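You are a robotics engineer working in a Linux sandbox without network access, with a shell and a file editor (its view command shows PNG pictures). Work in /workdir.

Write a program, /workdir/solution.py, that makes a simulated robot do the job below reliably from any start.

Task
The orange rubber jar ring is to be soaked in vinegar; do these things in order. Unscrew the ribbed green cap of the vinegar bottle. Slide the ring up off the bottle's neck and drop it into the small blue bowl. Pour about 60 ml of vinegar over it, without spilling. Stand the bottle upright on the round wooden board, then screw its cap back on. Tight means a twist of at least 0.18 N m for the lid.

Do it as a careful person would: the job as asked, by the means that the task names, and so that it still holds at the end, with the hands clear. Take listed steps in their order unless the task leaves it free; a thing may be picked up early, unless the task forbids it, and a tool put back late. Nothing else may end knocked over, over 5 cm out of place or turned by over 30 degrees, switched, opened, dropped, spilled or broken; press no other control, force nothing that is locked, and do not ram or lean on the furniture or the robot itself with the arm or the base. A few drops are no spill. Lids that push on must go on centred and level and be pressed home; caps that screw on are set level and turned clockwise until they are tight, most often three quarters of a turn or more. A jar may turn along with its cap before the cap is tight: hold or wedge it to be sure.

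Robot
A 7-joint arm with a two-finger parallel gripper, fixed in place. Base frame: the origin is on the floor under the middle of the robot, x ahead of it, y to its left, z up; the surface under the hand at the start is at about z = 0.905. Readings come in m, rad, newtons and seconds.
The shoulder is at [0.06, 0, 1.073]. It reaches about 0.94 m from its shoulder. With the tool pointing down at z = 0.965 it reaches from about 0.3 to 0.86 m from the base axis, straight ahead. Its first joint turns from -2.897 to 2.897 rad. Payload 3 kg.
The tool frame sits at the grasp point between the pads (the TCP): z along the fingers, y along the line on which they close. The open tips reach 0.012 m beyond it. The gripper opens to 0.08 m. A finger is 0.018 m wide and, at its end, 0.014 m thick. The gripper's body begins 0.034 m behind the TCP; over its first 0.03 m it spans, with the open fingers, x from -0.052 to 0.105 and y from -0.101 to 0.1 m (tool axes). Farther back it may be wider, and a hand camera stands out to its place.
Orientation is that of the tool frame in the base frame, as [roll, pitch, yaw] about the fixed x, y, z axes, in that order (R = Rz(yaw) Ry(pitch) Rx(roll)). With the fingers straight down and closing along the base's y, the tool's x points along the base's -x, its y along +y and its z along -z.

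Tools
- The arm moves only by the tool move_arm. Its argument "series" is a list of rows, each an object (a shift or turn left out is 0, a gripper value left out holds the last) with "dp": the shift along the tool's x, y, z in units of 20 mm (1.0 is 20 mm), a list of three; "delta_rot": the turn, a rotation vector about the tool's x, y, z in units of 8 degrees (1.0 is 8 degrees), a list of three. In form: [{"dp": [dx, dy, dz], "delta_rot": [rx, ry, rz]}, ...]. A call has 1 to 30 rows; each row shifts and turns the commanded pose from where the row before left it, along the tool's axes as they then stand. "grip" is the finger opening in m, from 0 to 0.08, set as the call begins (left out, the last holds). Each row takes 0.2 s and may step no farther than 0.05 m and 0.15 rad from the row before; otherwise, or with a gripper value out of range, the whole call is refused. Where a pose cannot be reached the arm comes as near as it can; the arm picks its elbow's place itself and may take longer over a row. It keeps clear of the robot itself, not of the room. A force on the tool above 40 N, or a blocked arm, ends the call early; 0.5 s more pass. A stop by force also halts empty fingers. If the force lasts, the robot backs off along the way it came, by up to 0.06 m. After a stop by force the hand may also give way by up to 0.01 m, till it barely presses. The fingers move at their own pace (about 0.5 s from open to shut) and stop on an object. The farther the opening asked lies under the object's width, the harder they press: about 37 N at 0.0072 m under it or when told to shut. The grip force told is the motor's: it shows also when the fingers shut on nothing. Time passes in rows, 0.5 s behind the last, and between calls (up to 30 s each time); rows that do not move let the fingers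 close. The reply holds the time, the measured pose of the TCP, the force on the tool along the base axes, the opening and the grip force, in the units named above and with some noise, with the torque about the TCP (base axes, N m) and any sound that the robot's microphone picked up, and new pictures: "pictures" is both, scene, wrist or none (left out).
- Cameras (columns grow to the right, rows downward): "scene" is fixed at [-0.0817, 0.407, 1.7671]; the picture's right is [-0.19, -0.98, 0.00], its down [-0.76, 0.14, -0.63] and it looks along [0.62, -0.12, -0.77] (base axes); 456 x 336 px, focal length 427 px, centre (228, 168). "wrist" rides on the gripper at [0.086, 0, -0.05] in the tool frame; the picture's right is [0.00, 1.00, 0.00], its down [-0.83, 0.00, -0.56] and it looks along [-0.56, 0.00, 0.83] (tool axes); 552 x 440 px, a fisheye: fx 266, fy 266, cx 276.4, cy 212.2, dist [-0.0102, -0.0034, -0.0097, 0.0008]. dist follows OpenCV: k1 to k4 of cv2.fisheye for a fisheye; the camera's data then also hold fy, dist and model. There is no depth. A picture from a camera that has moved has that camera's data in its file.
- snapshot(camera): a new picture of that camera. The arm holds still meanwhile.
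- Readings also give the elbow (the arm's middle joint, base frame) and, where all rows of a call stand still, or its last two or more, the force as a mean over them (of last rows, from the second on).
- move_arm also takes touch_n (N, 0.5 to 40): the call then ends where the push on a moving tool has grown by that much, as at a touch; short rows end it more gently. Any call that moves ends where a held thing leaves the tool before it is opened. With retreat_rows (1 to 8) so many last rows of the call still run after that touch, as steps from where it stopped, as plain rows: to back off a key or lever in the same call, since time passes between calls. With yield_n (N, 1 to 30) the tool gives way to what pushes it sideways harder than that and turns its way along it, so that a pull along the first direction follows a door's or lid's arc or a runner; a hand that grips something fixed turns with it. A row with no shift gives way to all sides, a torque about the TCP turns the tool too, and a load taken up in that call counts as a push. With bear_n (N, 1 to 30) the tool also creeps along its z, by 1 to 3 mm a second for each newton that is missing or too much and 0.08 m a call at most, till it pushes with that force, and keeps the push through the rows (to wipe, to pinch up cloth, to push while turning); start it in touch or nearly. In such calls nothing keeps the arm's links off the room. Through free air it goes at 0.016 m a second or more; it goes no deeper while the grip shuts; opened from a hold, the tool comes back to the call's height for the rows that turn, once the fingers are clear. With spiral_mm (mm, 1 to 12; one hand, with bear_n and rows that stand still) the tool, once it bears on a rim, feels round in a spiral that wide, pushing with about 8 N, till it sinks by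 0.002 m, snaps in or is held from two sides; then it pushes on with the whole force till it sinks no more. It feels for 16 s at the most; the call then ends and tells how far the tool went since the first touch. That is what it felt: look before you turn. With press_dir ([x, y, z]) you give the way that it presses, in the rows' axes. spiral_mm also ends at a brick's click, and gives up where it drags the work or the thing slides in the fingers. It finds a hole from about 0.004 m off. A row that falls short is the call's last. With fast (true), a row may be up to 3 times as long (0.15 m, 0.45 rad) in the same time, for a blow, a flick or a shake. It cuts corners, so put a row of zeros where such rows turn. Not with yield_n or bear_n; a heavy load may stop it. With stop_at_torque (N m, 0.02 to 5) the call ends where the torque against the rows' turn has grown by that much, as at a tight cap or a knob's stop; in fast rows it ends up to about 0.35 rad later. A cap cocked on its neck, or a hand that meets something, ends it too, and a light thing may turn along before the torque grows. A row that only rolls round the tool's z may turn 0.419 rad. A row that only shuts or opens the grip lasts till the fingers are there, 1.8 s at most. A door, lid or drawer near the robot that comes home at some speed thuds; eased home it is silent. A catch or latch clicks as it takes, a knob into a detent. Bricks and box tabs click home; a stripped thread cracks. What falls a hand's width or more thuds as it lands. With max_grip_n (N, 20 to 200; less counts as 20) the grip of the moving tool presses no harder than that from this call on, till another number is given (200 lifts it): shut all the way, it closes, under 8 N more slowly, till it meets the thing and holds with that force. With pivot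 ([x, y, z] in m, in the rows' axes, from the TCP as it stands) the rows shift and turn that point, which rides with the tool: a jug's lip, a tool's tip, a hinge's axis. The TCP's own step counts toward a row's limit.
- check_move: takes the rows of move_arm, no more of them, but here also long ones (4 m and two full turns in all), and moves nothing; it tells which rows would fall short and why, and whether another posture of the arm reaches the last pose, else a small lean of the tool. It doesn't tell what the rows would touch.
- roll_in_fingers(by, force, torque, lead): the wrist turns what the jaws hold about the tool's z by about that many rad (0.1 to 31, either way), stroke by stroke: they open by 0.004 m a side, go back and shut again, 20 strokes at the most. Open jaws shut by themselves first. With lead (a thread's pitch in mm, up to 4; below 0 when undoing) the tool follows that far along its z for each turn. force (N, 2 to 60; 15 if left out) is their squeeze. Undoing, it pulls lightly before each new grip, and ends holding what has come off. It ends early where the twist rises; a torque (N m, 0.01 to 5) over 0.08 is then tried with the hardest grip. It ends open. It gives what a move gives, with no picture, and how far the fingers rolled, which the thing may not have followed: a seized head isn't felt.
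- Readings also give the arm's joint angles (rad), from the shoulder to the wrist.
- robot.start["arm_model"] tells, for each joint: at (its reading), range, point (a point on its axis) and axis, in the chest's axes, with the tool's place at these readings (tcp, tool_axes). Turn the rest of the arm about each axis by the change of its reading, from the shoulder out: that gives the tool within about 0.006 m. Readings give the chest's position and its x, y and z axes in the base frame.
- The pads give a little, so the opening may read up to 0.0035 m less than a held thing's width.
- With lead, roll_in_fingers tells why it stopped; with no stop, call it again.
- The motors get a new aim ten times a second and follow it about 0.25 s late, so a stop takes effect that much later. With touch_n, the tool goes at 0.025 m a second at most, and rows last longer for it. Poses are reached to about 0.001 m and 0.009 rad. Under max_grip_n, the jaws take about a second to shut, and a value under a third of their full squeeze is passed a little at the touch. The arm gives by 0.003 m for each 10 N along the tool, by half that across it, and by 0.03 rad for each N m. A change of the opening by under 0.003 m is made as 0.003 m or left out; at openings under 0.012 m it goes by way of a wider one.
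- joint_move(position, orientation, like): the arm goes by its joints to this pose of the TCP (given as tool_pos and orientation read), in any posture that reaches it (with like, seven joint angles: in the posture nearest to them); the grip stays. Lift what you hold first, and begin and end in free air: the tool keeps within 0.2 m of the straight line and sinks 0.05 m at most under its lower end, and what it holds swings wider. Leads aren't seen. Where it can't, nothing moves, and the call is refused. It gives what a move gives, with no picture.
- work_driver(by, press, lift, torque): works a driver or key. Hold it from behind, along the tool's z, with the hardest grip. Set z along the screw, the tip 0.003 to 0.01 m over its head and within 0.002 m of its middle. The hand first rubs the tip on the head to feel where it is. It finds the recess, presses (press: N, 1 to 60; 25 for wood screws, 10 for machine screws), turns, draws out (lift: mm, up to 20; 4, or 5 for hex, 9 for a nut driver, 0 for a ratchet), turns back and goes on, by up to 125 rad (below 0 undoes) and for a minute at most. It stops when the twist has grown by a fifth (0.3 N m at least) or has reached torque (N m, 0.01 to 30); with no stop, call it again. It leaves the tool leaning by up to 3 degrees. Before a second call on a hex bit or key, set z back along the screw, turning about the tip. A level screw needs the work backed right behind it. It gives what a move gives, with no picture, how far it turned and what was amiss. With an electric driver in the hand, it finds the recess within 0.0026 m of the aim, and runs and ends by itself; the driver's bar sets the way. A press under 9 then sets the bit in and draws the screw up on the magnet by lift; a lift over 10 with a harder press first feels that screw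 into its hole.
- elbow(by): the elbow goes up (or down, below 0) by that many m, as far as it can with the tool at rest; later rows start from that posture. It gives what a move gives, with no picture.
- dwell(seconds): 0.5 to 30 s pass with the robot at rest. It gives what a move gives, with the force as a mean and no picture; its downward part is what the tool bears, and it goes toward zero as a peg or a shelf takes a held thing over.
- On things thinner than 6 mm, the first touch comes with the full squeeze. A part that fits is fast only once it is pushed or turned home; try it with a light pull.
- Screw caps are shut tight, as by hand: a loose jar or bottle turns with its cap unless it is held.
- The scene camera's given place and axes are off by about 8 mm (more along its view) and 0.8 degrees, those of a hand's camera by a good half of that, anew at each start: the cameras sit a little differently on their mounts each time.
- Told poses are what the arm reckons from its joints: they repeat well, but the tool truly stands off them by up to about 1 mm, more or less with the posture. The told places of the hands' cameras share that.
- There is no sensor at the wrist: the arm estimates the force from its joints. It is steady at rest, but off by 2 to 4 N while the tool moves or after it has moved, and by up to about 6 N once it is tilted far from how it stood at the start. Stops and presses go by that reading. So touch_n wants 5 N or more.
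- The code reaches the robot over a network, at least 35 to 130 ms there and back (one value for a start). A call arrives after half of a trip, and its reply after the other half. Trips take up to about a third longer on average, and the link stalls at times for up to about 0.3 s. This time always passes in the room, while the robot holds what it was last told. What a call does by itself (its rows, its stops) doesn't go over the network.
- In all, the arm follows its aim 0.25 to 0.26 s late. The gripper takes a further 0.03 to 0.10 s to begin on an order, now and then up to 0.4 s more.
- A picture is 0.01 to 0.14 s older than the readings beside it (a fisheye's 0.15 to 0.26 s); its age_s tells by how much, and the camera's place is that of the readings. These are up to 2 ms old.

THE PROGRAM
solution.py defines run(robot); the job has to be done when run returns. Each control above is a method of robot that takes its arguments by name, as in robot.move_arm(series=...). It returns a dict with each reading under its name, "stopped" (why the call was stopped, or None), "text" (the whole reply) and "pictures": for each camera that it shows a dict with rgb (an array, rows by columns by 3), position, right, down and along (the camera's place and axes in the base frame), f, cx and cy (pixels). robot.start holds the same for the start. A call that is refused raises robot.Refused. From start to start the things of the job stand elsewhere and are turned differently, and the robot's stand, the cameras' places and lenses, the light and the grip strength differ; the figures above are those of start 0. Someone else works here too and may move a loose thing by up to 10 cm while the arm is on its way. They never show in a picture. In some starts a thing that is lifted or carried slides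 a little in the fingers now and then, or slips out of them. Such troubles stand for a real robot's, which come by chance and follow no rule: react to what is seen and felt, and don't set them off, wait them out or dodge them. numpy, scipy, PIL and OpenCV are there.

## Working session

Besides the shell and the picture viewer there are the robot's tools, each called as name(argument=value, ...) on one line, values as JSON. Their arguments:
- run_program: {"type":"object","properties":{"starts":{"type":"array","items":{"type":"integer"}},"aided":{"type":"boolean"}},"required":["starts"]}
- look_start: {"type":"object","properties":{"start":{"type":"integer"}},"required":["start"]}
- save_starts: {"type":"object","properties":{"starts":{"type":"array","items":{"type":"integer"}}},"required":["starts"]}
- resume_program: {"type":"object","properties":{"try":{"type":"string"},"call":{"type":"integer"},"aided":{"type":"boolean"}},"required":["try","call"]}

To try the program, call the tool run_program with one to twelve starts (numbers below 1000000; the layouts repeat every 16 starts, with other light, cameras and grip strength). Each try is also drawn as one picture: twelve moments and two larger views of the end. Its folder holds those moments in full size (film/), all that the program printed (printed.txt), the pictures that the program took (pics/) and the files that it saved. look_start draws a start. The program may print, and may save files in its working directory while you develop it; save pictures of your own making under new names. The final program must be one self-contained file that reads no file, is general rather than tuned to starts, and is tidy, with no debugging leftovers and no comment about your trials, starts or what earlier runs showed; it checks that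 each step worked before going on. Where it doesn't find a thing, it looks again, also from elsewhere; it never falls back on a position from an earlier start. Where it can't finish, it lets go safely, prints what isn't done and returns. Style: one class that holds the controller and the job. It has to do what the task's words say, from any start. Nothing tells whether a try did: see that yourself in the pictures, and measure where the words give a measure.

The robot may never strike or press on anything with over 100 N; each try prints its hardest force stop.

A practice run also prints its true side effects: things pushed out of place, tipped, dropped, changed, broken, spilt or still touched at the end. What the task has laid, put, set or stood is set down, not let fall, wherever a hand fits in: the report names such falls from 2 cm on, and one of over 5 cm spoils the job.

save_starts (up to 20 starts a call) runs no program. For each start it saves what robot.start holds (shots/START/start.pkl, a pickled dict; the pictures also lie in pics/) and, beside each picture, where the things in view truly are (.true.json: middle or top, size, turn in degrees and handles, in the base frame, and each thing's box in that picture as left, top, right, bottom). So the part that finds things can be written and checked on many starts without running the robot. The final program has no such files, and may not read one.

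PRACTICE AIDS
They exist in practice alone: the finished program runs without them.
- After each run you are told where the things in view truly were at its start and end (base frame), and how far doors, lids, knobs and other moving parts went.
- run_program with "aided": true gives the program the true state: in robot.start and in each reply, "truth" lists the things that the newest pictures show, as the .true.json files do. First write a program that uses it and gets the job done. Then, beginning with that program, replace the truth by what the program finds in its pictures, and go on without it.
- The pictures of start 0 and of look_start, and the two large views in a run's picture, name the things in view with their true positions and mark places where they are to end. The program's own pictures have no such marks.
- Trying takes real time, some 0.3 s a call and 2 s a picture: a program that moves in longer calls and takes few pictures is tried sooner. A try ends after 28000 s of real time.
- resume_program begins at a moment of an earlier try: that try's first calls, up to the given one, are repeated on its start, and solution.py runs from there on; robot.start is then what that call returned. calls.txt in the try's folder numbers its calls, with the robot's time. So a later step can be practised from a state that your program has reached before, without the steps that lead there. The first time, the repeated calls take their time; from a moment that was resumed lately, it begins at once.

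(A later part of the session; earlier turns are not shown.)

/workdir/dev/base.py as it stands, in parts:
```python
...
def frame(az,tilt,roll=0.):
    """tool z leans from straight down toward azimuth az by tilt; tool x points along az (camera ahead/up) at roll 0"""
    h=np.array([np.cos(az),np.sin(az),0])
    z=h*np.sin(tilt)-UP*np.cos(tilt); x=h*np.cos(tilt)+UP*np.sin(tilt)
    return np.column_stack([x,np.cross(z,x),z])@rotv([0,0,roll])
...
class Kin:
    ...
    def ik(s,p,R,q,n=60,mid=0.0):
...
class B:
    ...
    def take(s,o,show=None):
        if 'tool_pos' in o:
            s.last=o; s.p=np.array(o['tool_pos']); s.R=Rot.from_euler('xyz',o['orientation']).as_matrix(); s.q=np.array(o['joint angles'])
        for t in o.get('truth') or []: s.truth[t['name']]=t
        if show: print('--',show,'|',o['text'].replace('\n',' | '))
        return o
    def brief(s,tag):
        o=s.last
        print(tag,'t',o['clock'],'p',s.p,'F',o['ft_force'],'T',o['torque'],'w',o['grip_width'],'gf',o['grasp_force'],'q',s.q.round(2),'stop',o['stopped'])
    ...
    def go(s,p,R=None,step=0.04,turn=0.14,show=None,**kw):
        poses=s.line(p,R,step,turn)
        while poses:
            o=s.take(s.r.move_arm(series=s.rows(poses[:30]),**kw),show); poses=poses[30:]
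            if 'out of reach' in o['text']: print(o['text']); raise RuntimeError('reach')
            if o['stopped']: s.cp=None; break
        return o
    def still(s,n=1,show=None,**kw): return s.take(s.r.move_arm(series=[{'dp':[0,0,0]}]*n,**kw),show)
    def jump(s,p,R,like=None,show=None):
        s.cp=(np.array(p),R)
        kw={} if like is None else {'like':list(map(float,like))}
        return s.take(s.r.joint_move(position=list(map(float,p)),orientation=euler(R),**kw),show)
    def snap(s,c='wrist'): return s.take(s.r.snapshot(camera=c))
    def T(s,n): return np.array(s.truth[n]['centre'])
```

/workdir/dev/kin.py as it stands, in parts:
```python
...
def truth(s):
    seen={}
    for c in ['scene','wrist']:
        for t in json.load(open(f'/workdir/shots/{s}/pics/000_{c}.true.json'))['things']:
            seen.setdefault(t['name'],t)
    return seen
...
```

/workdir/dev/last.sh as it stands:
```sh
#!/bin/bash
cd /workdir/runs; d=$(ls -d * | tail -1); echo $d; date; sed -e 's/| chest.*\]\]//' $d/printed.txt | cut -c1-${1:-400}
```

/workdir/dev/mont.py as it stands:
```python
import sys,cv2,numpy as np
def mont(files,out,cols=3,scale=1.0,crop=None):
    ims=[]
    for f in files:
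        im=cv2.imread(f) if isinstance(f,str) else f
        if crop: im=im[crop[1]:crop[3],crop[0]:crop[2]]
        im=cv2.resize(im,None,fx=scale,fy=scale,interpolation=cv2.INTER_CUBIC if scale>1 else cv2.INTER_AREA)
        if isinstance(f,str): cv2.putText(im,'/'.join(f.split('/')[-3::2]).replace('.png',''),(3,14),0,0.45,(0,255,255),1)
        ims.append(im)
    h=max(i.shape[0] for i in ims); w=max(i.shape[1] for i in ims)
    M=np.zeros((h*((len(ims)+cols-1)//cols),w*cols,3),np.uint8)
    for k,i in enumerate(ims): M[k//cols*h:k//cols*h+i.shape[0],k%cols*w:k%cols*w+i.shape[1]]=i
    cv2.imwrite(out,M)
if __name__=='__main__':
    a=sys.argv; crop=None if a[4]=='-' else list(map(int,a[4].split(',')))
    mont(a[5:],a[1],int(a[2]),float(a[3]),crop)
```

View /tmp/a.png

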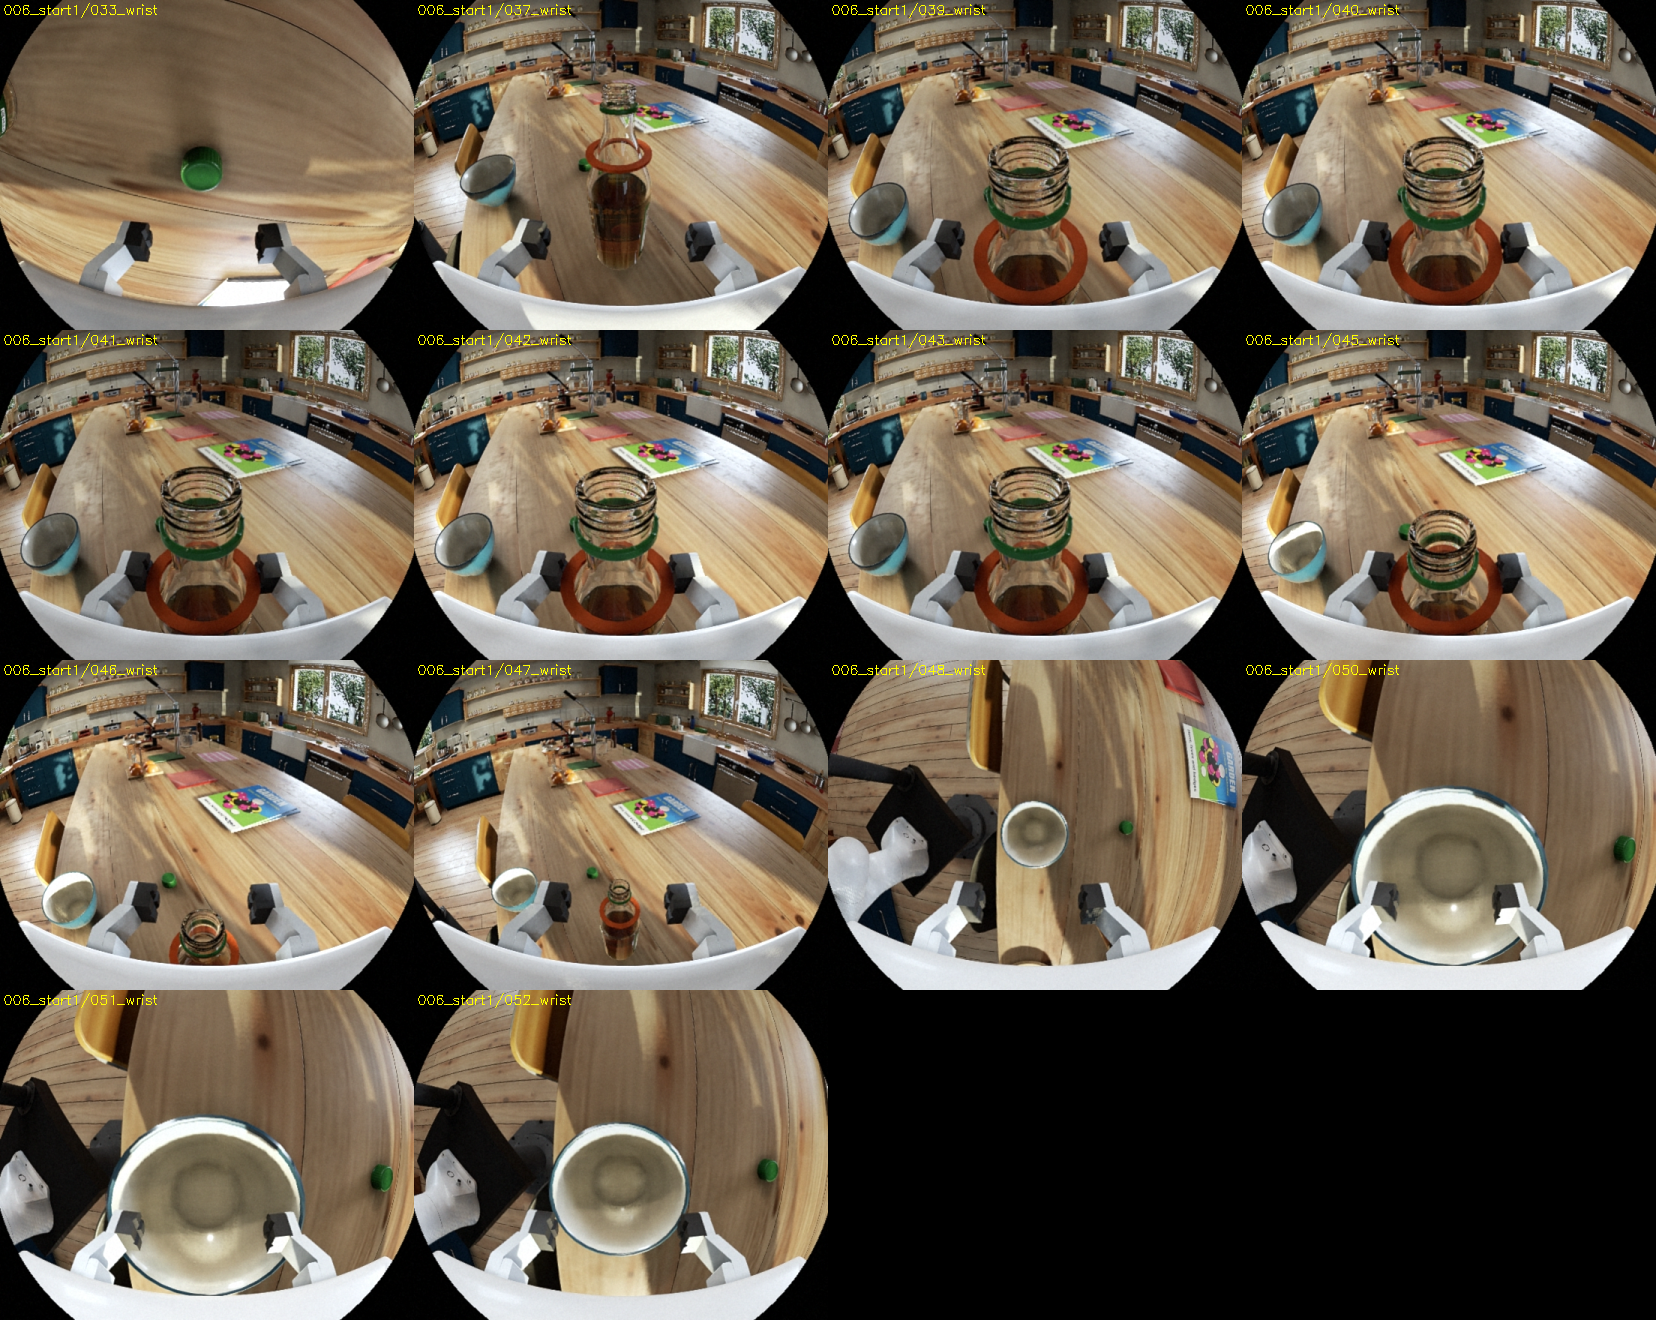

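```bash
cd /workdir/dev; tail -18 ../runs/006*/calls.txt | head -11; cat > e5.py <<'EOF'
def run(robot):
    b=B(robot)
    def tr(): print('   ',[(k[:6],v['centre'],v['yaw'],v['tilt']) for k,v in b.truth.items() if k in('rubber jar seal',)])
    c=np.array([0.547,0.394,0]); bowl=np.array([0.264,0.406,0])
    az=np.arctan2(c[1],c[0]-0.06)
    h=az+np.radians(70); u=np.array([np.cos(h),np.sin(h),0]); R=frame(h,np.pi/2)
    for k in range(3):
        for z in (1.11,1.12,1.13,1.14,1.15,1.16,1.18,1.2):
            o=b.go(c+[0,0,z],R,step=0.01,pictures='wrist'); b.brief('lift'); tr()
            if o['grasp_force']<3: break
        if o['grasp_force']>3: break
        b.go(c-0.1*u+[0,0,1.2],R,grip=0.08)
        b.go(c-0.1*u+[0,0,1.078],R)
        b.go(c+[0,0,1.078],R,step=0.02)
        b.still(2,grip=0.0,pictures='wrist'); b.brief('grip'); tr()
    b.go(c-0.1*u+[0,0,1.25],R,pictures='wrist'); b.brief('lift'); tr()
    R2=frame(h+0.5,np.radians(30))
    b.go(bowl+[0,0,1.25],R2); b.brief('over bowl'); tr()
    b.go(bowl+[0,0,0.985],R2,pictures='wrist'); b.brief('in bowl'); tr()
    b.still(2,grip=0.07,pictures='wrist',show='drop'); tr()
    b.go(bowl+[0,0,1.05],R2,pictures='wrist'); b.brief('over bowl'); tr()
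    b.go(bowl+[0,0,1.25],R2,grip=0.08)
    b.go(c-0.1*u+[0,0,1.25],R); b.brief('back')
EOF
cat base.py e5.py > ../solution.py
```

```text
25 46.3 s move_arm
26 49.2 s joint_move
27 50.9 s move_arm
28 52.5 s move_arm
29 53.5 s move_arm
30 54.4 s move_arm
31 55.7 s move_arm
32 57.0 s move_arm
33 58.1 s move_arm
34 59.5 s move_arm
35 60.8 s move_arm
```

resume_program(try="006_start1", call=33, aided=true)

```text
start 1: the program ran to its end; ended at 89 s after 24 calls; force stops 0; side effects: none; picture: runs/007_start1/film.png
truly, at the start (base frame, m): condiment bottle middle [0.547, 0.392, 1.021], turned 179.0 degrees; rubber jar seal middle [0.547, 0.392, 1.077], turned 179.0 degrees; small bowl middle [0.264, 0.406, 0.938], turned -17.0 degrees; round cheese board middle [0.586, 0.095, 0.912], turned 130.0 degrees; lid middle [0.547, 0.392, 1.132], turned 179.0 degrees
truly, at the end (base frame, m): condiment bottle middle [0.554, 0.396, 1.023], turned -175.0 degrees; rubber jar seal middle [0.248, 0.4, 0.923], turned -78.0 degrees; small bowl middle [0.264, 0.406, 0.938], turned -17.0 degrees; round cheese board middle [0.586, 0.095, 0.912], turned 130.0 degrees
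02, 0.1, -0.31] w 0.0521 gf 41.9 q [0.13 0.27 0.24 1.95 1.53 1.51 0.93] stop None
    [('rubber', [0.547, 0.394, 1.138], 177.0, 3)]
lift t 73.9 p [0.5465 0.3943 1.1514] F [-2.5, -2.1, 2.7] T [-0.04, 0.17, -0.01] w 0.0027 gf 41.1 q [0.12 0.26 0.24 1.94 1.53 1.52 0.96] stop stopped in row 2: the held thing left the tool; the commanded pose is now the measured one
    [('rubber', [0.546, 0.392, 1.122], 115.0, 88)]
lift t 74.6 p [0.5472 0.3937 1.1601] F [-2.9, -0.6, 1.1] T [0.01, 0.13, -0.11] w 0.0027 gf 41.2 q [0.12 0.25 0.24 1.94 1.54 1.52 0.96] stop None
    [('rubber', [0.547, 0.392, 1.13], 112.0, 89)]
lift t 75.8 p [0.5472 0.3936 1.1802] F [-3.5, -0.2, 0.0] T [0.06, 0.17, -0.12] w 0.0027 gf 40.5 q [0.12 0.22 0.25 1.92 1.54 1.52 1.  ] stop None
    [('rubber', [0.547, 0.392, 1.15], 110.0, 90)]
lift t 77.0 p [0.5473 0.3934 1.2002] F [-2.9, -2.1, -0.4] T [0.23, 0.11, -0.16] w 0.0027 gf 41.0 q [0.12 0.2  0.25 1.91 1.54 1.53 1.04] stop None
    [('rubber', [0.547, 0.392, 1.17], 110.0, 90)]
lift t 78.1 p [0.5796 0.2987 1.251 ] F [-1.5, 0.4, 0.9] T [0.16, 0.13, 0.02] w 0.0027 gf 41.2 q [0.   0.17 0.16 1.83 1.48 1.72 1.14] stop None
    [('rubber', [0.58, 0.297, 1.221], 110.0, 90)]
over bowl t 80.5 p [0.2636 0.4054 1.2499] F [-0.6, 0.7, 1.3] T [-0.01, -0.03, 0.0] w 0.0027 gf 40.8 q [ 0.23 -0.45  0.51  2.06  0.74  1.57  1.39] stop None
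    [('rubber', [0.283, 0.387, 1.236], -42.0, 90)]
in bowl t 82.5 p [0.2643 0.4071 0.9847] F [-0.5, -0.7, 0.1] T [0.14, -0.1, 0.0] w 0.0027 gf 41.0 q [ 0.26 -0.2   0.69  2.51  0.86  0.92  1.1 ] stop None
    [('rubber', [0.284, 0.389, 0.971], -42.0, 90)]
-- drop | clock: 83.8 | tool_pos: [0.2646, 0.407, 0.9848] | orientation: [3.138, -0.525, 2.405] | ft_force: [-1.4, 0.8, 1.0] | mean force: [-1.45, 0.59, 0.56] | torque: [-0.1, -0.17, -0.01] | grip_width: 0.0699 | grasp_force: 0.0 | joint angles: [0.264, -0.197, 0.688, 2.51, 0.857, 0.922, 1.1] | elbow: [0.047, 0.0508, 1.395] | joints allow a turn about the tool's z of: [1.047, -4.712] | chest position: [-0.0001, -0.0, 1.073] | chest axes: [[1.0, 0.0, 0.0], [0.0, 1.0, 0.0], [0.0, 0.0, 1.0]]
    [('rubber', [0.248, 0.4, 0.923], -78.0, 162)]
over bowl t 84.8 p [0.2641 0.4065 1.05  ] F [-2.3, -2.1, 0.0] T [0.24, -0.16, -0.15] w 0.0699 gf 0.1 q [ 0.23 -0.34  0.67  2.44  0.84  1.12  1.17] stop None
    [('rubber', [0.248, 0.4, 0.923], -78.0, 162)]
back t 88.7 p [0.5793 0.2992 1.2505] F [-2.2, -2.4, 0.7] T [0.06, 0.16, -0.17] w 0.0802 gf 0.0 q [0.04 0.17 0.12 1.83 1.48 1.72 1.13] stop None
```

```bash
/workdir/dev/last.sh 900; cd /workdir/runs/007*/pics; python3 /workdir/dev/mont.py /tmp/a.png 6 0.9 126,140,426,440 $PWD/*_wrist.png
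```

```text
007_start1
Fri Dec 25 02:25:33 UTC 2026
lift t 59.1 p [0.5468 0.3936 1.1096] F [-1.3, -1.0, 0.2] T [0.19, 0.13, 0.03] w 0.057 gf 24.1 q [0.14 0.31 0.22 1.96 1.54 1.51 0.87] stop None
    [('rubber', [0.547, 0.394, 1.107], -175.0, 0)]
lift t 60.1 p [0.5465 0.3937 1.1202] F [-2.6, -1.6, 1.6] T [-0.02, 0.13, -0.13] w 0.057 gf 24.3 q [0.14 0.3  0.22 1.96 1.54 1.51 0.89] stop None
    [('rubber', [0.547, 0.394, 1.118], -175.0, 0)]
lift t 60.9 p [0.5469 0.3938 1.1296] F [-3.2, -1.5, 1.3] T [0.07, 0.15, -0.17] w 0.057 gf 24.1 q [0.14 0.28 0.22 1.96 1.54 1.51 0.91] stop None
    [('rubber', [0.547, 0.394, 1.127], -175.0, 0)]
lift t 61.8 p [0.5466 0.3934 1.1402] F [-3.5, -2.0, -0.4] T [0.14, 0.13, -0.4] w 0.0559 gf 19.6 q [0.14 0.26 0.22 1.96 1.54 1.51 0.93] stop None
    [('rubber', [0.547, 0.393, 1.138], -175.0, 0)]
lift t 62.6 p [0.5464 0.3935 1.1494] F [-3.1, -0.7, 1.8] T [-0.04, 0.12, -0.2] w 0.0528 gf 0.0 q [0.14 0.26 0.23 1.95 1.54 1.52 0.95] stop stopped in row 2: the held thing left the tool; the commanded pose is now the measured one
    [('rubber', [0.546, 0.394, 1.08], 177.0, 2)]
grip t 67.9 p [0.5468 0.394  1.0779] F [-3.8, -2.5, 1.8] T [-0.04, 0.12, -0.25] w 0.0547 gf 40.6 q [0.14 0.37 0.23 1.96 1.52 1.5  0.82] stop None
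    [('rubber', [0.547, 0.394, 1.078], 177.0, 2)]
lift t 69.2 p [0.5467 0.3943 1.1103] F [0.0, -1.1, 1.9] T [-0.03, 0.11, 0.13] w 0.0547 gf 41.4 q [0.13 0.31 0.24 1.96 1.53 1.51 0.88] stop None
    [('rubber', [0.547, 0.394, 1.111], 177.0, 2)]
lift t 70.2 p [0.5467 0.3942 1.1204] F [-3.8, 0.0, 1.9] T [-0.01, 0.15, -0.26] w 0.0547 gf 41.4 q [0.13 0.3  0.24 1.96 1.53 1.51 0.9 ] stop None
    [('rubber', [0.547, 0.394, 1.121], 177.0, 3)]
lift t 71.0 p [0.5469 0.3942 1.1296] F [-1.6, -0.1, -0.2] T [0.2, 0.15, -0.14] w 0.0547 gf 40.9 q [0.13 0.29 0.24 1.95 1.53 1.51 0.92] stop None
    [('rubber', [0.547, 0.394, 1.13], 177.0, 2)]
lift t 72.4 p [0.5469 0.394  1.1404] F [-3.4, -1.5, 1.5] T [-0.02, 0.1, -0.31] w 0.0521 gf 41.9 q [0.13 0.27 0.24 1.95 1.53 1.51 0.93] stop None
    [('rubber', [0.547, 0.394, 1.138], 177.0, 3)]
lift t 73.9 p [0.5465 0.3943 1.1514] F [-2.5, -2.1, 2.7] T [-0.04, 0.17, -0.01] w 0.0027 gf 41.1 q [0.12 0.26 0.24 1.94 1.53 1.52 0.96] stop stopped in row 2: the held thing left the tool; the commanded pose is now the measured one
    [('rubber', [0.546, 0.392, 1.122], 115.0, 88)]
lift t 74.6 p [0.5472 0.3937 1.1601] F [-2.9, -0.6, 1.1] T [0.01, 0.13, -0.11] w 0.0027 gf 41.2 q [0.12 0.25 0.24 1.94 1.54 1.52 0.96] stop None
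    [('rubber', [0.547, 0.392, 1.13], 112.0, 89)]
lift t 75.8 p [0.5472 0.3936 1.1802] F [-3.5, -0.2, 0.0] T [0.06, 0.17, -0.12] w 0.0027 gf 40.5 q [0.12 0.22 0.25 1.92 1.54 1.52 1.  ] stop None
    [('rubber', [0.547, 0.392, 1.15], 110.0, 90)]
lift t 77.0 p [0.5473 0.3934 1.2002] F [-2.9, -2.1, -0.4] T [0.23, 0.11, -0.16] w 0.0027 gf 41.0 q [0.12 0.2  0.25 1.91 1.54 1.53 1.04] stop None
    [('rubber', [0.547, 0.392, 1.17], 110.0, 90)]
lift t 78.1 p [0.5796 0.2987 1.251 ] F [-1.5, 0.4, 0.9] T [0.16, 0.13, 0.02] w 0.0027 gf 41.2 q [0.   0.17 0.16 1.83 1.48 1.72 1.14] stop None
    [('rubber', [0.58, 0.297, 1.221], 110.0, 90)]
over bowl t 80.5 p [0.2636 0.4054 1.2499] F [-0.6, 0.7, 1.3] T [-0.01, -0.03, 0.0] w 0.0027 gf 40.8 q [ 0.23 -0.45  0.51  2.06  0.74  1.57  1.39] stop None
    [('rubber', [0.283, 0.387, 1.236], -42.0, 90)]
in bowl t 82.5 p [0.2643 0.4071 0.9847] F [-0.5, -0.7, 0.1] T [0.14, -0.1, 0.0] w 0.0027 gf 41.0 q [ 0.26 -0.2   0.69  2.51  0.86  0.92  1.1 ] stop None
    [('rubber', [0.284, 0.389, 0.971], -42.0, 90)]
-- drop | clock: 83.8 | tool_pos: [0.2646, 0.407, 0.9848] | orientation: [3.138, -0.525, 2.405] | ft_force: [-1.4, 0.8, 1.0] | mean force: [-1.45, 0.59, 0.56] | torque: [-0.1, -0.17, -0.01] | grip_width: 0.0699 | grasp_force: 0.0 | joint angles: [0.264, -0.197, 0.688, 2.51, 0.857, 0.922, 1.1] | elbow: [0.047, 0.0508, 1.395] | joints allow a turn about the tool's z of: [1.047, -4.712] 
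    [('rubber', [0.248, 0.4, 0.923], -78.0, 162)]
over bowl t 84.8 p [0.2641 0.4065 1.05  ] F [-2.3, -2.1, 0.0] T [0.24, -0.16, -0.15] w 0.0699 gf 0.1 q [ 0.23 -0.34  0.67  2.44  0.84  1.12  1.17] stop None
    [('rubber', [0.248, 0.4, 0.923], -78.0, 162)]
back t 88.7 p [0.5793 0.2992 1.2505] F [-2.2, -2.4, 0.7] T [0.06, 0.16, -0.17] w 0.0802 gf 0.0 q [0.04 0.17 0.12 1.83 1.48 1.72 1.13] stop None
```

View /tmp/a.png

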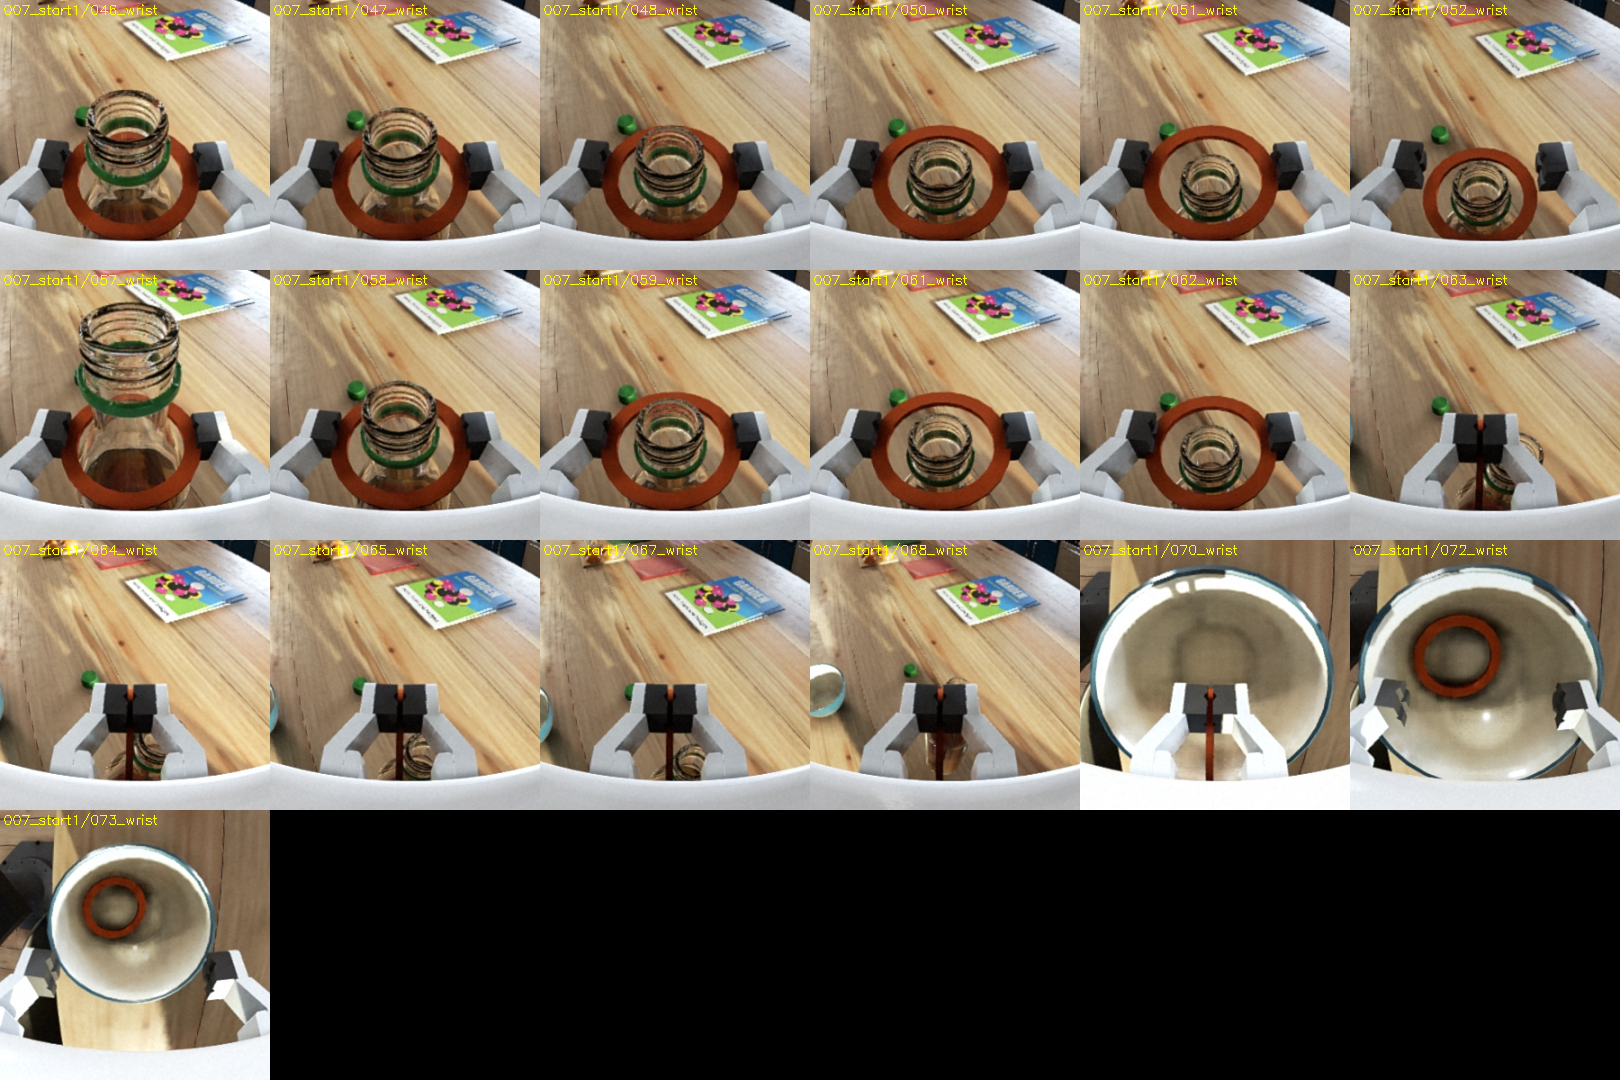

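```bash
cd /workdir/dev; cat > e6.py <<'EOF'
def run(robot):
    b=B(robot)
    def tr(): print('   ',[(k[:6],v['centre'],v['size'],v['yaw'],v['tilt']) for k,v in b.truth.items() if k in('rubber jar seal','condiment bottle')])
    c=np.array([0.547,0.394,0]); bowl=np.array([0.264,0.406,0])
    az=np.arctan2(c[1],c[0]-0.06)
    h=az+np.radians(70); u=np.array([np.cos(h),np.sin(h),0]); R=frame(h,np.pi/2)
    for z in (1.12,1.13,1.134,1.138,1.142,1.146,1.15,1.16,1.18,1.2):
        o=b.go(c+[0,0,z],R,step=0.01,pictures='wrist'); b.brief('lift'); tr()
        if o['stopped']: break
    b.take(robot.dwell(seconds=2)); b.brief('dw'); b.snap(); tr()
EOF
cat base.py e6.py > ../solution.py
```

```text
(no output)
```

resume_program(try="006_start1", call=31, aided=true)

```text
start 1: the program ran to its end; ended at 63 s after 7 calls; force stops 0; side effects: jar seal is still touched; picture: runs/008_start1/film.png
truly, at the start (base frame, m): condiment bottle middle [0.547, 0.392, 1.021], turned 179.0 degrees; rubber jar seal middle [0.547, 0.392, 1.077], turned 179.0 degrees; small bowl middle [0.264, 0.406, 0.938], turned -17.0 degrees; round cheese board middle [0.586, 0.095, 0.912], turned 130.0 degrees; lid middle [0.547, 0.392, 1.132], turned 179.0 degrees
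truly, at the end (base frame, m): condiment bottle middle [0.547, 0.394, 1.021], turned -175.0 degrees; rubber jar seal middle [0.547, 0.394, 1.138], turned -175.0 degrees; small bowl middle [0.264, 0.406, 0.938], turned -17.0 degrees; round cheese board middle [0.586, 0.095, 0.912], turned 130.0 degrees; lid middle [0.401, 0.57, 0.914], turned -59.0 degrees
lift t 57.3 p [0.5472 0.3943 1.1197] F [-2.7, -1.1, 1.3] T [-0.02, 0.15, -0.25] w 0.0574 gf 11.2 q [0.14 0.3  0.22 1.96 1.54 1.51 0.89] stop None
    [('condim', [0.547, 0.394, 1.021], [0.066, 0.066, 0.233], -175.0, 0), ('rubber', [0.547, 0.394, 1.117], [0.06, 0.06, 0.003], -175.0, 0)]
lift t 58.1 p [0.5474 0.3943 1.13  ] F [-1.9, -1.8, 0.8] T [0.09, 0.07, -0.12] w 0.0574 gf 11.8 q [0.14 0.28 0.22 1.96 1.54 1.51 0.91] stop None
    [('condim', [0.547, 0.394, 1.021], [0.066, 0.066, 0.233], -175.0, 0), ('rubber', [0.547, 0.394, 1.128], [0.06, 0.06, 0.003], -175.0, 0)]
lift t 58.8 p [0.5474 0.3941 1.1341] F [-3.5, -1.5, 1.8] T [-0.02, 0.03, -0.28] w 0.0574 gf 10.6 q [0.14 0.28 0.22 1.95 1.54 1.51 0.92] stop None
    [('condim', [0.547, 0.394, 1.021], [0.066, 0.066, 0.233], -175.0, 0), ('rubber', [0.547, 0.394, 1.132], [0.06, 0.06, 0.003], -175.0, 0)]
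lift t 59.6 p [0.5475 0.3941 1.1377] F [-4.9, -0.7, -0.7] T [0.25, 0.19, -0.37] w 0.0574 gf 11.1 q [0.14 0.27 0.22 1.95 1.54 1.51 0.92] stop None
    [('condim', [0.547, 0.394, 1.021], [0.066, 0.066, 0.233], -175.0, 0), ('rubber', [0.547, 0.394, 1.136], [0.06, 0.06, 0.003], -175.0, 0)]
lift t 60.5 p [0.5473 0.3941 1.1418] F [-3.6, 1.5, 1.1] T [0.11, 0.12, -0.13] w 0.0559 gf 5.5 q [0.14 0.26 0.22 1.95 1.54 1.51 0.93] stop stopped in row 1: the held thing left the tool; the commanded pose is now the measured one
    [('condim', [0.547, 0.394, 1.021], [0.066, 0.066, 0.233], -175.0, 0), ('rubber', [0.547, 0.394, 1.138], [0.06, 0.06, 0.003], -175.0, 0)]
dw t 63.0 p [0.5473 0.3941 1.1417] F [-3.5, 1.5, 1.1] T [0.1, 0.12, -0.13] w 0.0574 gf 10.6 q [0.14 0.26 0.22 1.95 1.54 1.51 0.93] stop None
    [('condim', [0.547, 0.394, 1.021], [0.066, 0.066, 0.233], -175.0, 0), ('rubber', [0.547, 0.394, 1.138], [0.06, 0.06, 0.003], -175.0, 0)]
```

```bash
/workdir/dev/last.sh 900; cd /workdir/runs/008*/pics; python3 /workdir/dev/mont.py /tmp/a.png 4 1.8 166,230,386,420 $PWD/*_wrist.png
```

```text
008_start1
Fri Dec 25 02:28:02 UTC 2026
lift t 57.3 p [0.5472 0.3943 1.1197] F [-2.7, -1.1, 1.3] T [-0.02, 0.15, -0.25] w 0.0574 gf 11.2 q [0.14 0.3  0.22 1.96 1.54 1.51 0.89] stop None
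    [('condim', [0.547, 0.394, 1.021], [0.066, 0.066, 0.233], -175.0, 0), ('rubber', [0.547, 0.394, 1.117], [0.06, 0.06, 0.003], -175.0, 0)]
lift t 58.1 p [0.5474 0.3943 1.13  ] F [-1.9, -1.8, 0.8] T [0.09, 0.07, -0.12] w 0.0574 gf 11.8 q [0.14 0.28 0.22 1.96 1.54 1.51 0.91] stop None
    [('condim', [0.547, 0.394, 1.021], [0.066, 0.066, 0.233], -175.0, 0), ('rubber', [0.547, 0.394, 1.128], [0.06, 0.06, 0.003], -175.0, 0)]
lift t 58.8 p [0.5474 0.3941 1.1341] F [-3.5, -1.5, 1.8] T [-0.02, 0.03, -0.28] w 0.0574 gf 10.6 q [0.14 0.28 0.22 1.95 1.54 1.51 0.92] stop None
    [('condim', [0.547, 0.394, 1.021], [0.066, 0.066, 0.233], -175.0, 0), ('rubber', [0.547, 0.394, 1.132], [0.06, 0.06, 0.003], -175.0, 0)]
lift t 59.6 p [0.5475 0.3941 1.1377] F [-4.9, -0.7, -0.7] T [0.25, 0.19, -0.37] w 0.0574 gf 11.1 q [0.14 0.27 0.22 1.95 1.54 1.51 0.92] stop None
    [('condim', [0.547, 0.394, 1.021], [0.066, 0.066, 0.233], -175.0, 0), ('rubber', [0.547, 0.394, 1.136], [0.06, 0.06, 0.003], -175.0, 0)]
lift t 60.5 p [0.5473 0.3941 1.1418] F [-3.6, 1.5, 1.1] T [0.11, 0.12, -0.13] w 0.0559 gf 5.5 q [0.14 0.26 0.22 1.95 1.54 1.51 0.93] stop stopped in row 1: the held thing left the tool; the commanded pose is now the measured one
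    [('condim', [0.547, 0.394, 1.021], [0.066, 0.066, 0.233], -175.0, 0), ('rubber', [0.547, 0.394, 1.138], [0.06, 0.06, 0.003], -175.0, 0)]
dw t 63.0 p [0.5473 0.3941 1.1417] F [-3.5, 1.5, 1.1] T [0.1, 0.12, -0.13] w 0.0574 gf 10.6 q [0.14 0.26 0.22 1.95 1.54 1.51 0.93] stop None
    [('condim', [0.547, 0.394, 1.021], [0.066, 0.066, 0.233], -175.0, 0), ('rubber', [0.547, 0.394, 1.138], [0.06, 0.06, 0.003], -175.0, 0)]
```

View /tmp/a.png

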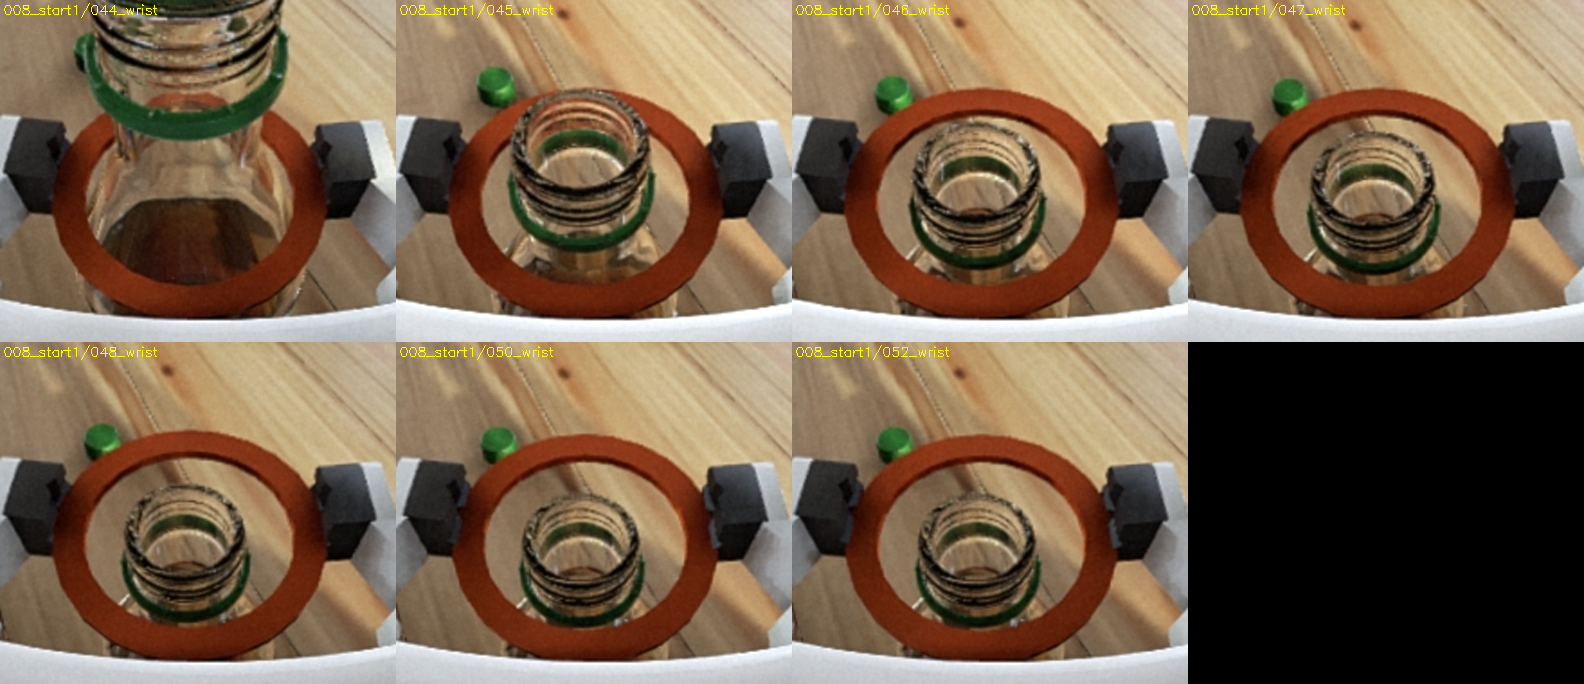

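```bash
cd /workdir/dev; cat > e7.py <<'EOF'
def run(robot):
    b=B(robot)
    def tr(): return [(k[:6],v['centre'],v['yaw'],v['tilt']) for k,v in b.truth.items() if k in('rubber jar seal',)]
    c=b.T('condiment bottle')*[1,1,0]
    az=np.arctan2(c[1],c[0]-0.06)
    h=az+np.radians(60); u=np.array([np.cos(h),np.sin(h),0]); R=frame(h,np.pi/2)
    p=c-0.1*u+[0,0,1.3]
    q,ok=b.kin.ik(p,R,[az-0.5,0.4,0.1,1.8,1.4,0.9,0],mid=0.3); print(q,ok)
    b.jump(p,R,q)
    b.go(c-0.1*u+[0,0,1.0775],R,pictures='wrist'); print(tr())
    c=b.T('condiment bottle')*[1,1,0]
    b.go(c+[0,0,1.0775],R,step=0.02)
    b.still(3,grip=0.0555,pictures='wrist')
    for z in (1.10,1.12,1.13,1.14,1.15,1.16,1.18,1.2,1.25,1.2,1.15,1.12,1.15,1.2):
        o=b.go(c+[0,0,z],R,step=0.01,pictures='wrist' if z in(1.12,1.15,1.2) else 'none'); print(o['clock'],b.p[2],o['grip_width'],o['grasp_force'],o['stopped'],tr())
EOF
cat base.py e7.py > ../solution.py
```

```text
(no output)
```

run_program(starts=[4,9,17], aided=true)

```text
start 4: the program ran to its end; ended at 27 s after 18 calls; force stops 0; side effects: none; picture: runs/009_start4/film.png
truly, at the start (base frame, m): condiment bottle middle [0.537, 0.457, 1.021], turned 174.0 degrees; rubber jar seal middle [0.537, 0.457, 1.077], turned 174.0 degrees; small bowl middle [0.276, 0.497, 0.938], turned -102.0 degrees; round cheese board middle [0.672, 0.375, 0.912], turned 46.0 degrees; lid middle [0.537, 0.457, 1.132], turned 174.0 degrees
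truly, at the end (base frame, m): condiment bottle middle [0.537, 0.457, 1.021], turned 174.0 degrees; rubber jar seal middle [0.537, 0.459, 1.078], turned 167.0 degrees; small bowl middle [0.276, 0.497, 0.938], turned -102.0 degrees; round cheese board middle [0.672, 0.375, 0.912], turned 46.0 degrees; lid middle [0.537, 0.457, 1.132], turned 174.0 degrees
[0.1541 0.0595 0.1388 1.8608 1.5809 1.519  1.2216] True
[('rubber', [0.537, 0.457, 1.077], 174.0, 0)]
8.9 1.1001 0.0555 31.4 None [('rubber', [0.536, 0.458, 1.1], 174.0, 0)]
10.1 1.1204 0.0555 31.3 None [('rubber', [0.536, 0.458, 1.12], 174.0, 0)]
10.9 1.1299 0.0555 31.0 None [('rubber', [0.536, 0.458, 1.13], 174.0, 0)]
12.0 1.1404 0.0555 31.5 None [('rubber', [0.537, 0.458, 1.14], 174.0, 0)]
13.5 1.1501 0.0555 0.0 None [('rubber', [0.537, 0.459, 1.079], 167.0, 7)]
14.5 1.1602 0.0555 0.1 None [('rubber', [0.537, 0.459, 1.078], 167.0, 7)]
15.8 1.1803 0.0555 0.1 None [('rubber', [0.537, 0.459, 1.078], 167.0, 7)]
17.0 1.2 0.0555 0.1 None [('rubber', [0.537, 0.459, 1.078], 167.0, 7)]
18.9 1.2501 0.0555 0.1 None [('rubber', [0.537, 0.459, 1.078], 167.0, 7)]
20.7 1.1999 0.0555 0.1 None [('rubber', [0.537, 0.459, 1.078], 167.0, 7)]
22.5 1.1508 0.0555 0.0 None [('rubber', [0.537, 0.459, 1.078], 167.0, 7)]
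23.8 1.1208 0.0555 0.0 None [('rubber', [0.537, 0.459, 1.078], 167.0, 7)]
25.0 1.1502 0.0555 0.1 None [('rubber', [0.537, 0.459, 1.078], 167.0, 7)]
26.9 1.2001 0.0555 0.1 None [('rubber', [0.537, 0.459, 1.078], 167.0, 7)]

start 9: the program ran to its end; ended at 26 s after 18 calls; force stops 0; side effects: none; picture: runs/009_start9/film.png
truly, at the start (base frame, m): condiment bottle middle [0.355, 0.379, 1.021], turned -164.0 degrees; rubber jar seal middle [0.355, 0.379, 1.077], turned -164.0 degrees; small bowl middle [0.437, 0.578, 0.938], turned 111.0 degrees; round cheese board middle [0.65, 0.391, 0.912], turned 104.0 degrees; lid middle [0.355, 0.379, 1.132], turned -164.0 degrees
truly, at the end (base frame, m): condiment bottle middle [0.355, 0.379, 1.021], turned -164.0 degrees; rubber jar seal middle [0.354, 0.376, 1.082], turned 174.0 degrees; small bowl middle [0.437, 0.578, 0.938], turned 111.0 degrees; round cheese board middle [0.65, 0.391, 0.912], turned 104.0 degrees; lid middle [0.355, 0.379, 1.132], turned -164.0 degrees
[ 0.2693 -0.3997 -0.0667  2.344   1.4811  1.7268  1.1918] True
[('rubber', [0.355, 0.379, 1.077], -164.0, 0)]
9.2 1.1 0.0588 18.7 None [('rubber', [0.356, 0.379, 1.1], -164.0, 0)]
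10.4 1.1203 0.0588 18.4 None [('rubber', [0.356, 0.379, 1.12], -164.0, 0)]
11.2 1.1304 0.0588 18.8 None [('rubber', [0.356, 0.379, 1.13], -164.0, 0)]
12.2 1.1403 0.0588 18.5 None [('rubber', [0.356, 0.379, 1.14], -164.0, 0)]
13.1 1.1501 0.0542 1.2 stopped in row 2: the held thing left the tool; the commanded pose is now the measured one [('rubber', [0.356, 0.379, 1.145], -164.0, 0)]
13.9 1.1594 0.054 0.1 None [('rubber', [0.354, 0.376, 1.082], 174.0, 24)]
15.2 1.1798 0.054 0.0 None [('rubber', [0.354, 0.376, 1.082], 174.0, 24)]
16.4 1.1999 0.054 0.1 None [('rubber', [0.354, 0.376, 1.082], 174.0, 24)]
18.2 1.2501 0.054 0.0 None [('rubber', [0.354, 0.376, 1.082], 174.0, 24)]
20.0 1.2001 0.054 0.0 None [('rubber', [0.354, 0.376, 1.082], 174.0, 24)]
21.9 1.1502 0.054 0.1 None [('rubber', [0.354, 0.376, 1.082], 174.0, 24)]
23.1 1.1207 0.054 0.0 None [('rubber', [0.354, 0.376, 1.082], 174.0, 24)]
24.3 1.151 0.054 0.0 None [('rubber', [0.354, 0.376, 1.082], 174.0, 24)]
26.1 1.2001 0.054 0.1 None [('rubber', [0.354, 0.376, 1.082], 174.0, 24)]

start 17: the program ran to its end; ended at 26 s after 18 calls; force stops 0; side effects: none; picture: runs/009_start17/film.png
truly, at the start (base frame, m): condiment bottle middle [0.547, 0.393, 1.021], turned 179.0 degrees; rubber jar seal middle [0.547, 0.393, 1.077], turned 179.0 degrees; small bowl middle [0.264, 0.406, 0.938], turned -17.0 degrees; round cheese board middle [0.586, 0.096, 0.912], turned 130.0 degrees; lid middle [0.547, 0.393, 1.132], turned 179.0 degrees
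truly, at the end (base frame, m): condiment bottle middle [0.547, 0.393, 1.021], turned 179.0 degrees; rubber jar seal middle [0.548, 0.392, 1.079], turned 176.0 degrees; small bowl middle [0.264, 0.406, 0.938], turned -17.0 degrees; round cheese board middle [0.586, 0.096, 0.912], turned 130.0 degrees; lid middle [0.547, 0.393, 1.132], turned 179.0 degrees
[ 0.0743 -0.0347  0.0918  1.9709  1.5776  1.5619  1.2054] True
[('rubber', [0.547, 0.393, 1.077], 179.0, 0)]
8.9 1.1007 0.0581 11.3 None [('rubber', [0.547, 0.393, 1.101], 179.0, 0)]
10.1 1.1204 0.0581 11.7 None [('rubber', [0.547, 0.393, 1.121], 179.0, 0)]
10.9 1.1304 0.0581 11.5 None [('rubber', [0.547, 0.393, 1.131], 179.0, 0)]
11.9 1.14 0.0581 11.2 None [('rubber', [0.548, 0.393, 1.14], 179.0, 0)]
12.7 1.1502 0.0558 0.6 stopped in row 2: the held thing left the tool; the commanded pose is now the measured one [('rubber', [0.548, 0.393, 1.145], 178.0, 1)]
13.5 1.1598 0.0554 0.1 None [('rubber', [0.548, 0.392, 1.08], 176.0, 10)]
14.7 1.1802 0.0554 0.1 None [('rubber', [0.548, 0.392, 1.079], 176.0, 10)]
16.0 1.2001 0.0554 0.1 None [('rubber', [0.548, 0.392, 1.079], 176.0, 10)]
17.8 1.2495 0.0554 0.1 None [('rubber', [0.548, 0.392, 1.079], 176.0, 10)]
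19.6 1.1997 0.0554 0.1 None [('rubber', [0.548, 0.392, 1.079], 176.0, 10)]
21.4 1.1503 0.0554 0.0 None [('rubber', [0.548, 0.392, 1.079], 176.0, 10)]
22.6 1.1206 0.0554 0.1 None [('rubber', [0.548, 0.392, 1.079], 176.0, 10)]
23.8 1.15 0.0554 0.0 None [('rubber', [0.548, 0.392, 1.079], 176.0, 10)]
25.6 1.1999 0.0554 0.1 None [('rubber', [0.548, 0.392, 1.079], 176.0, 10)]
```

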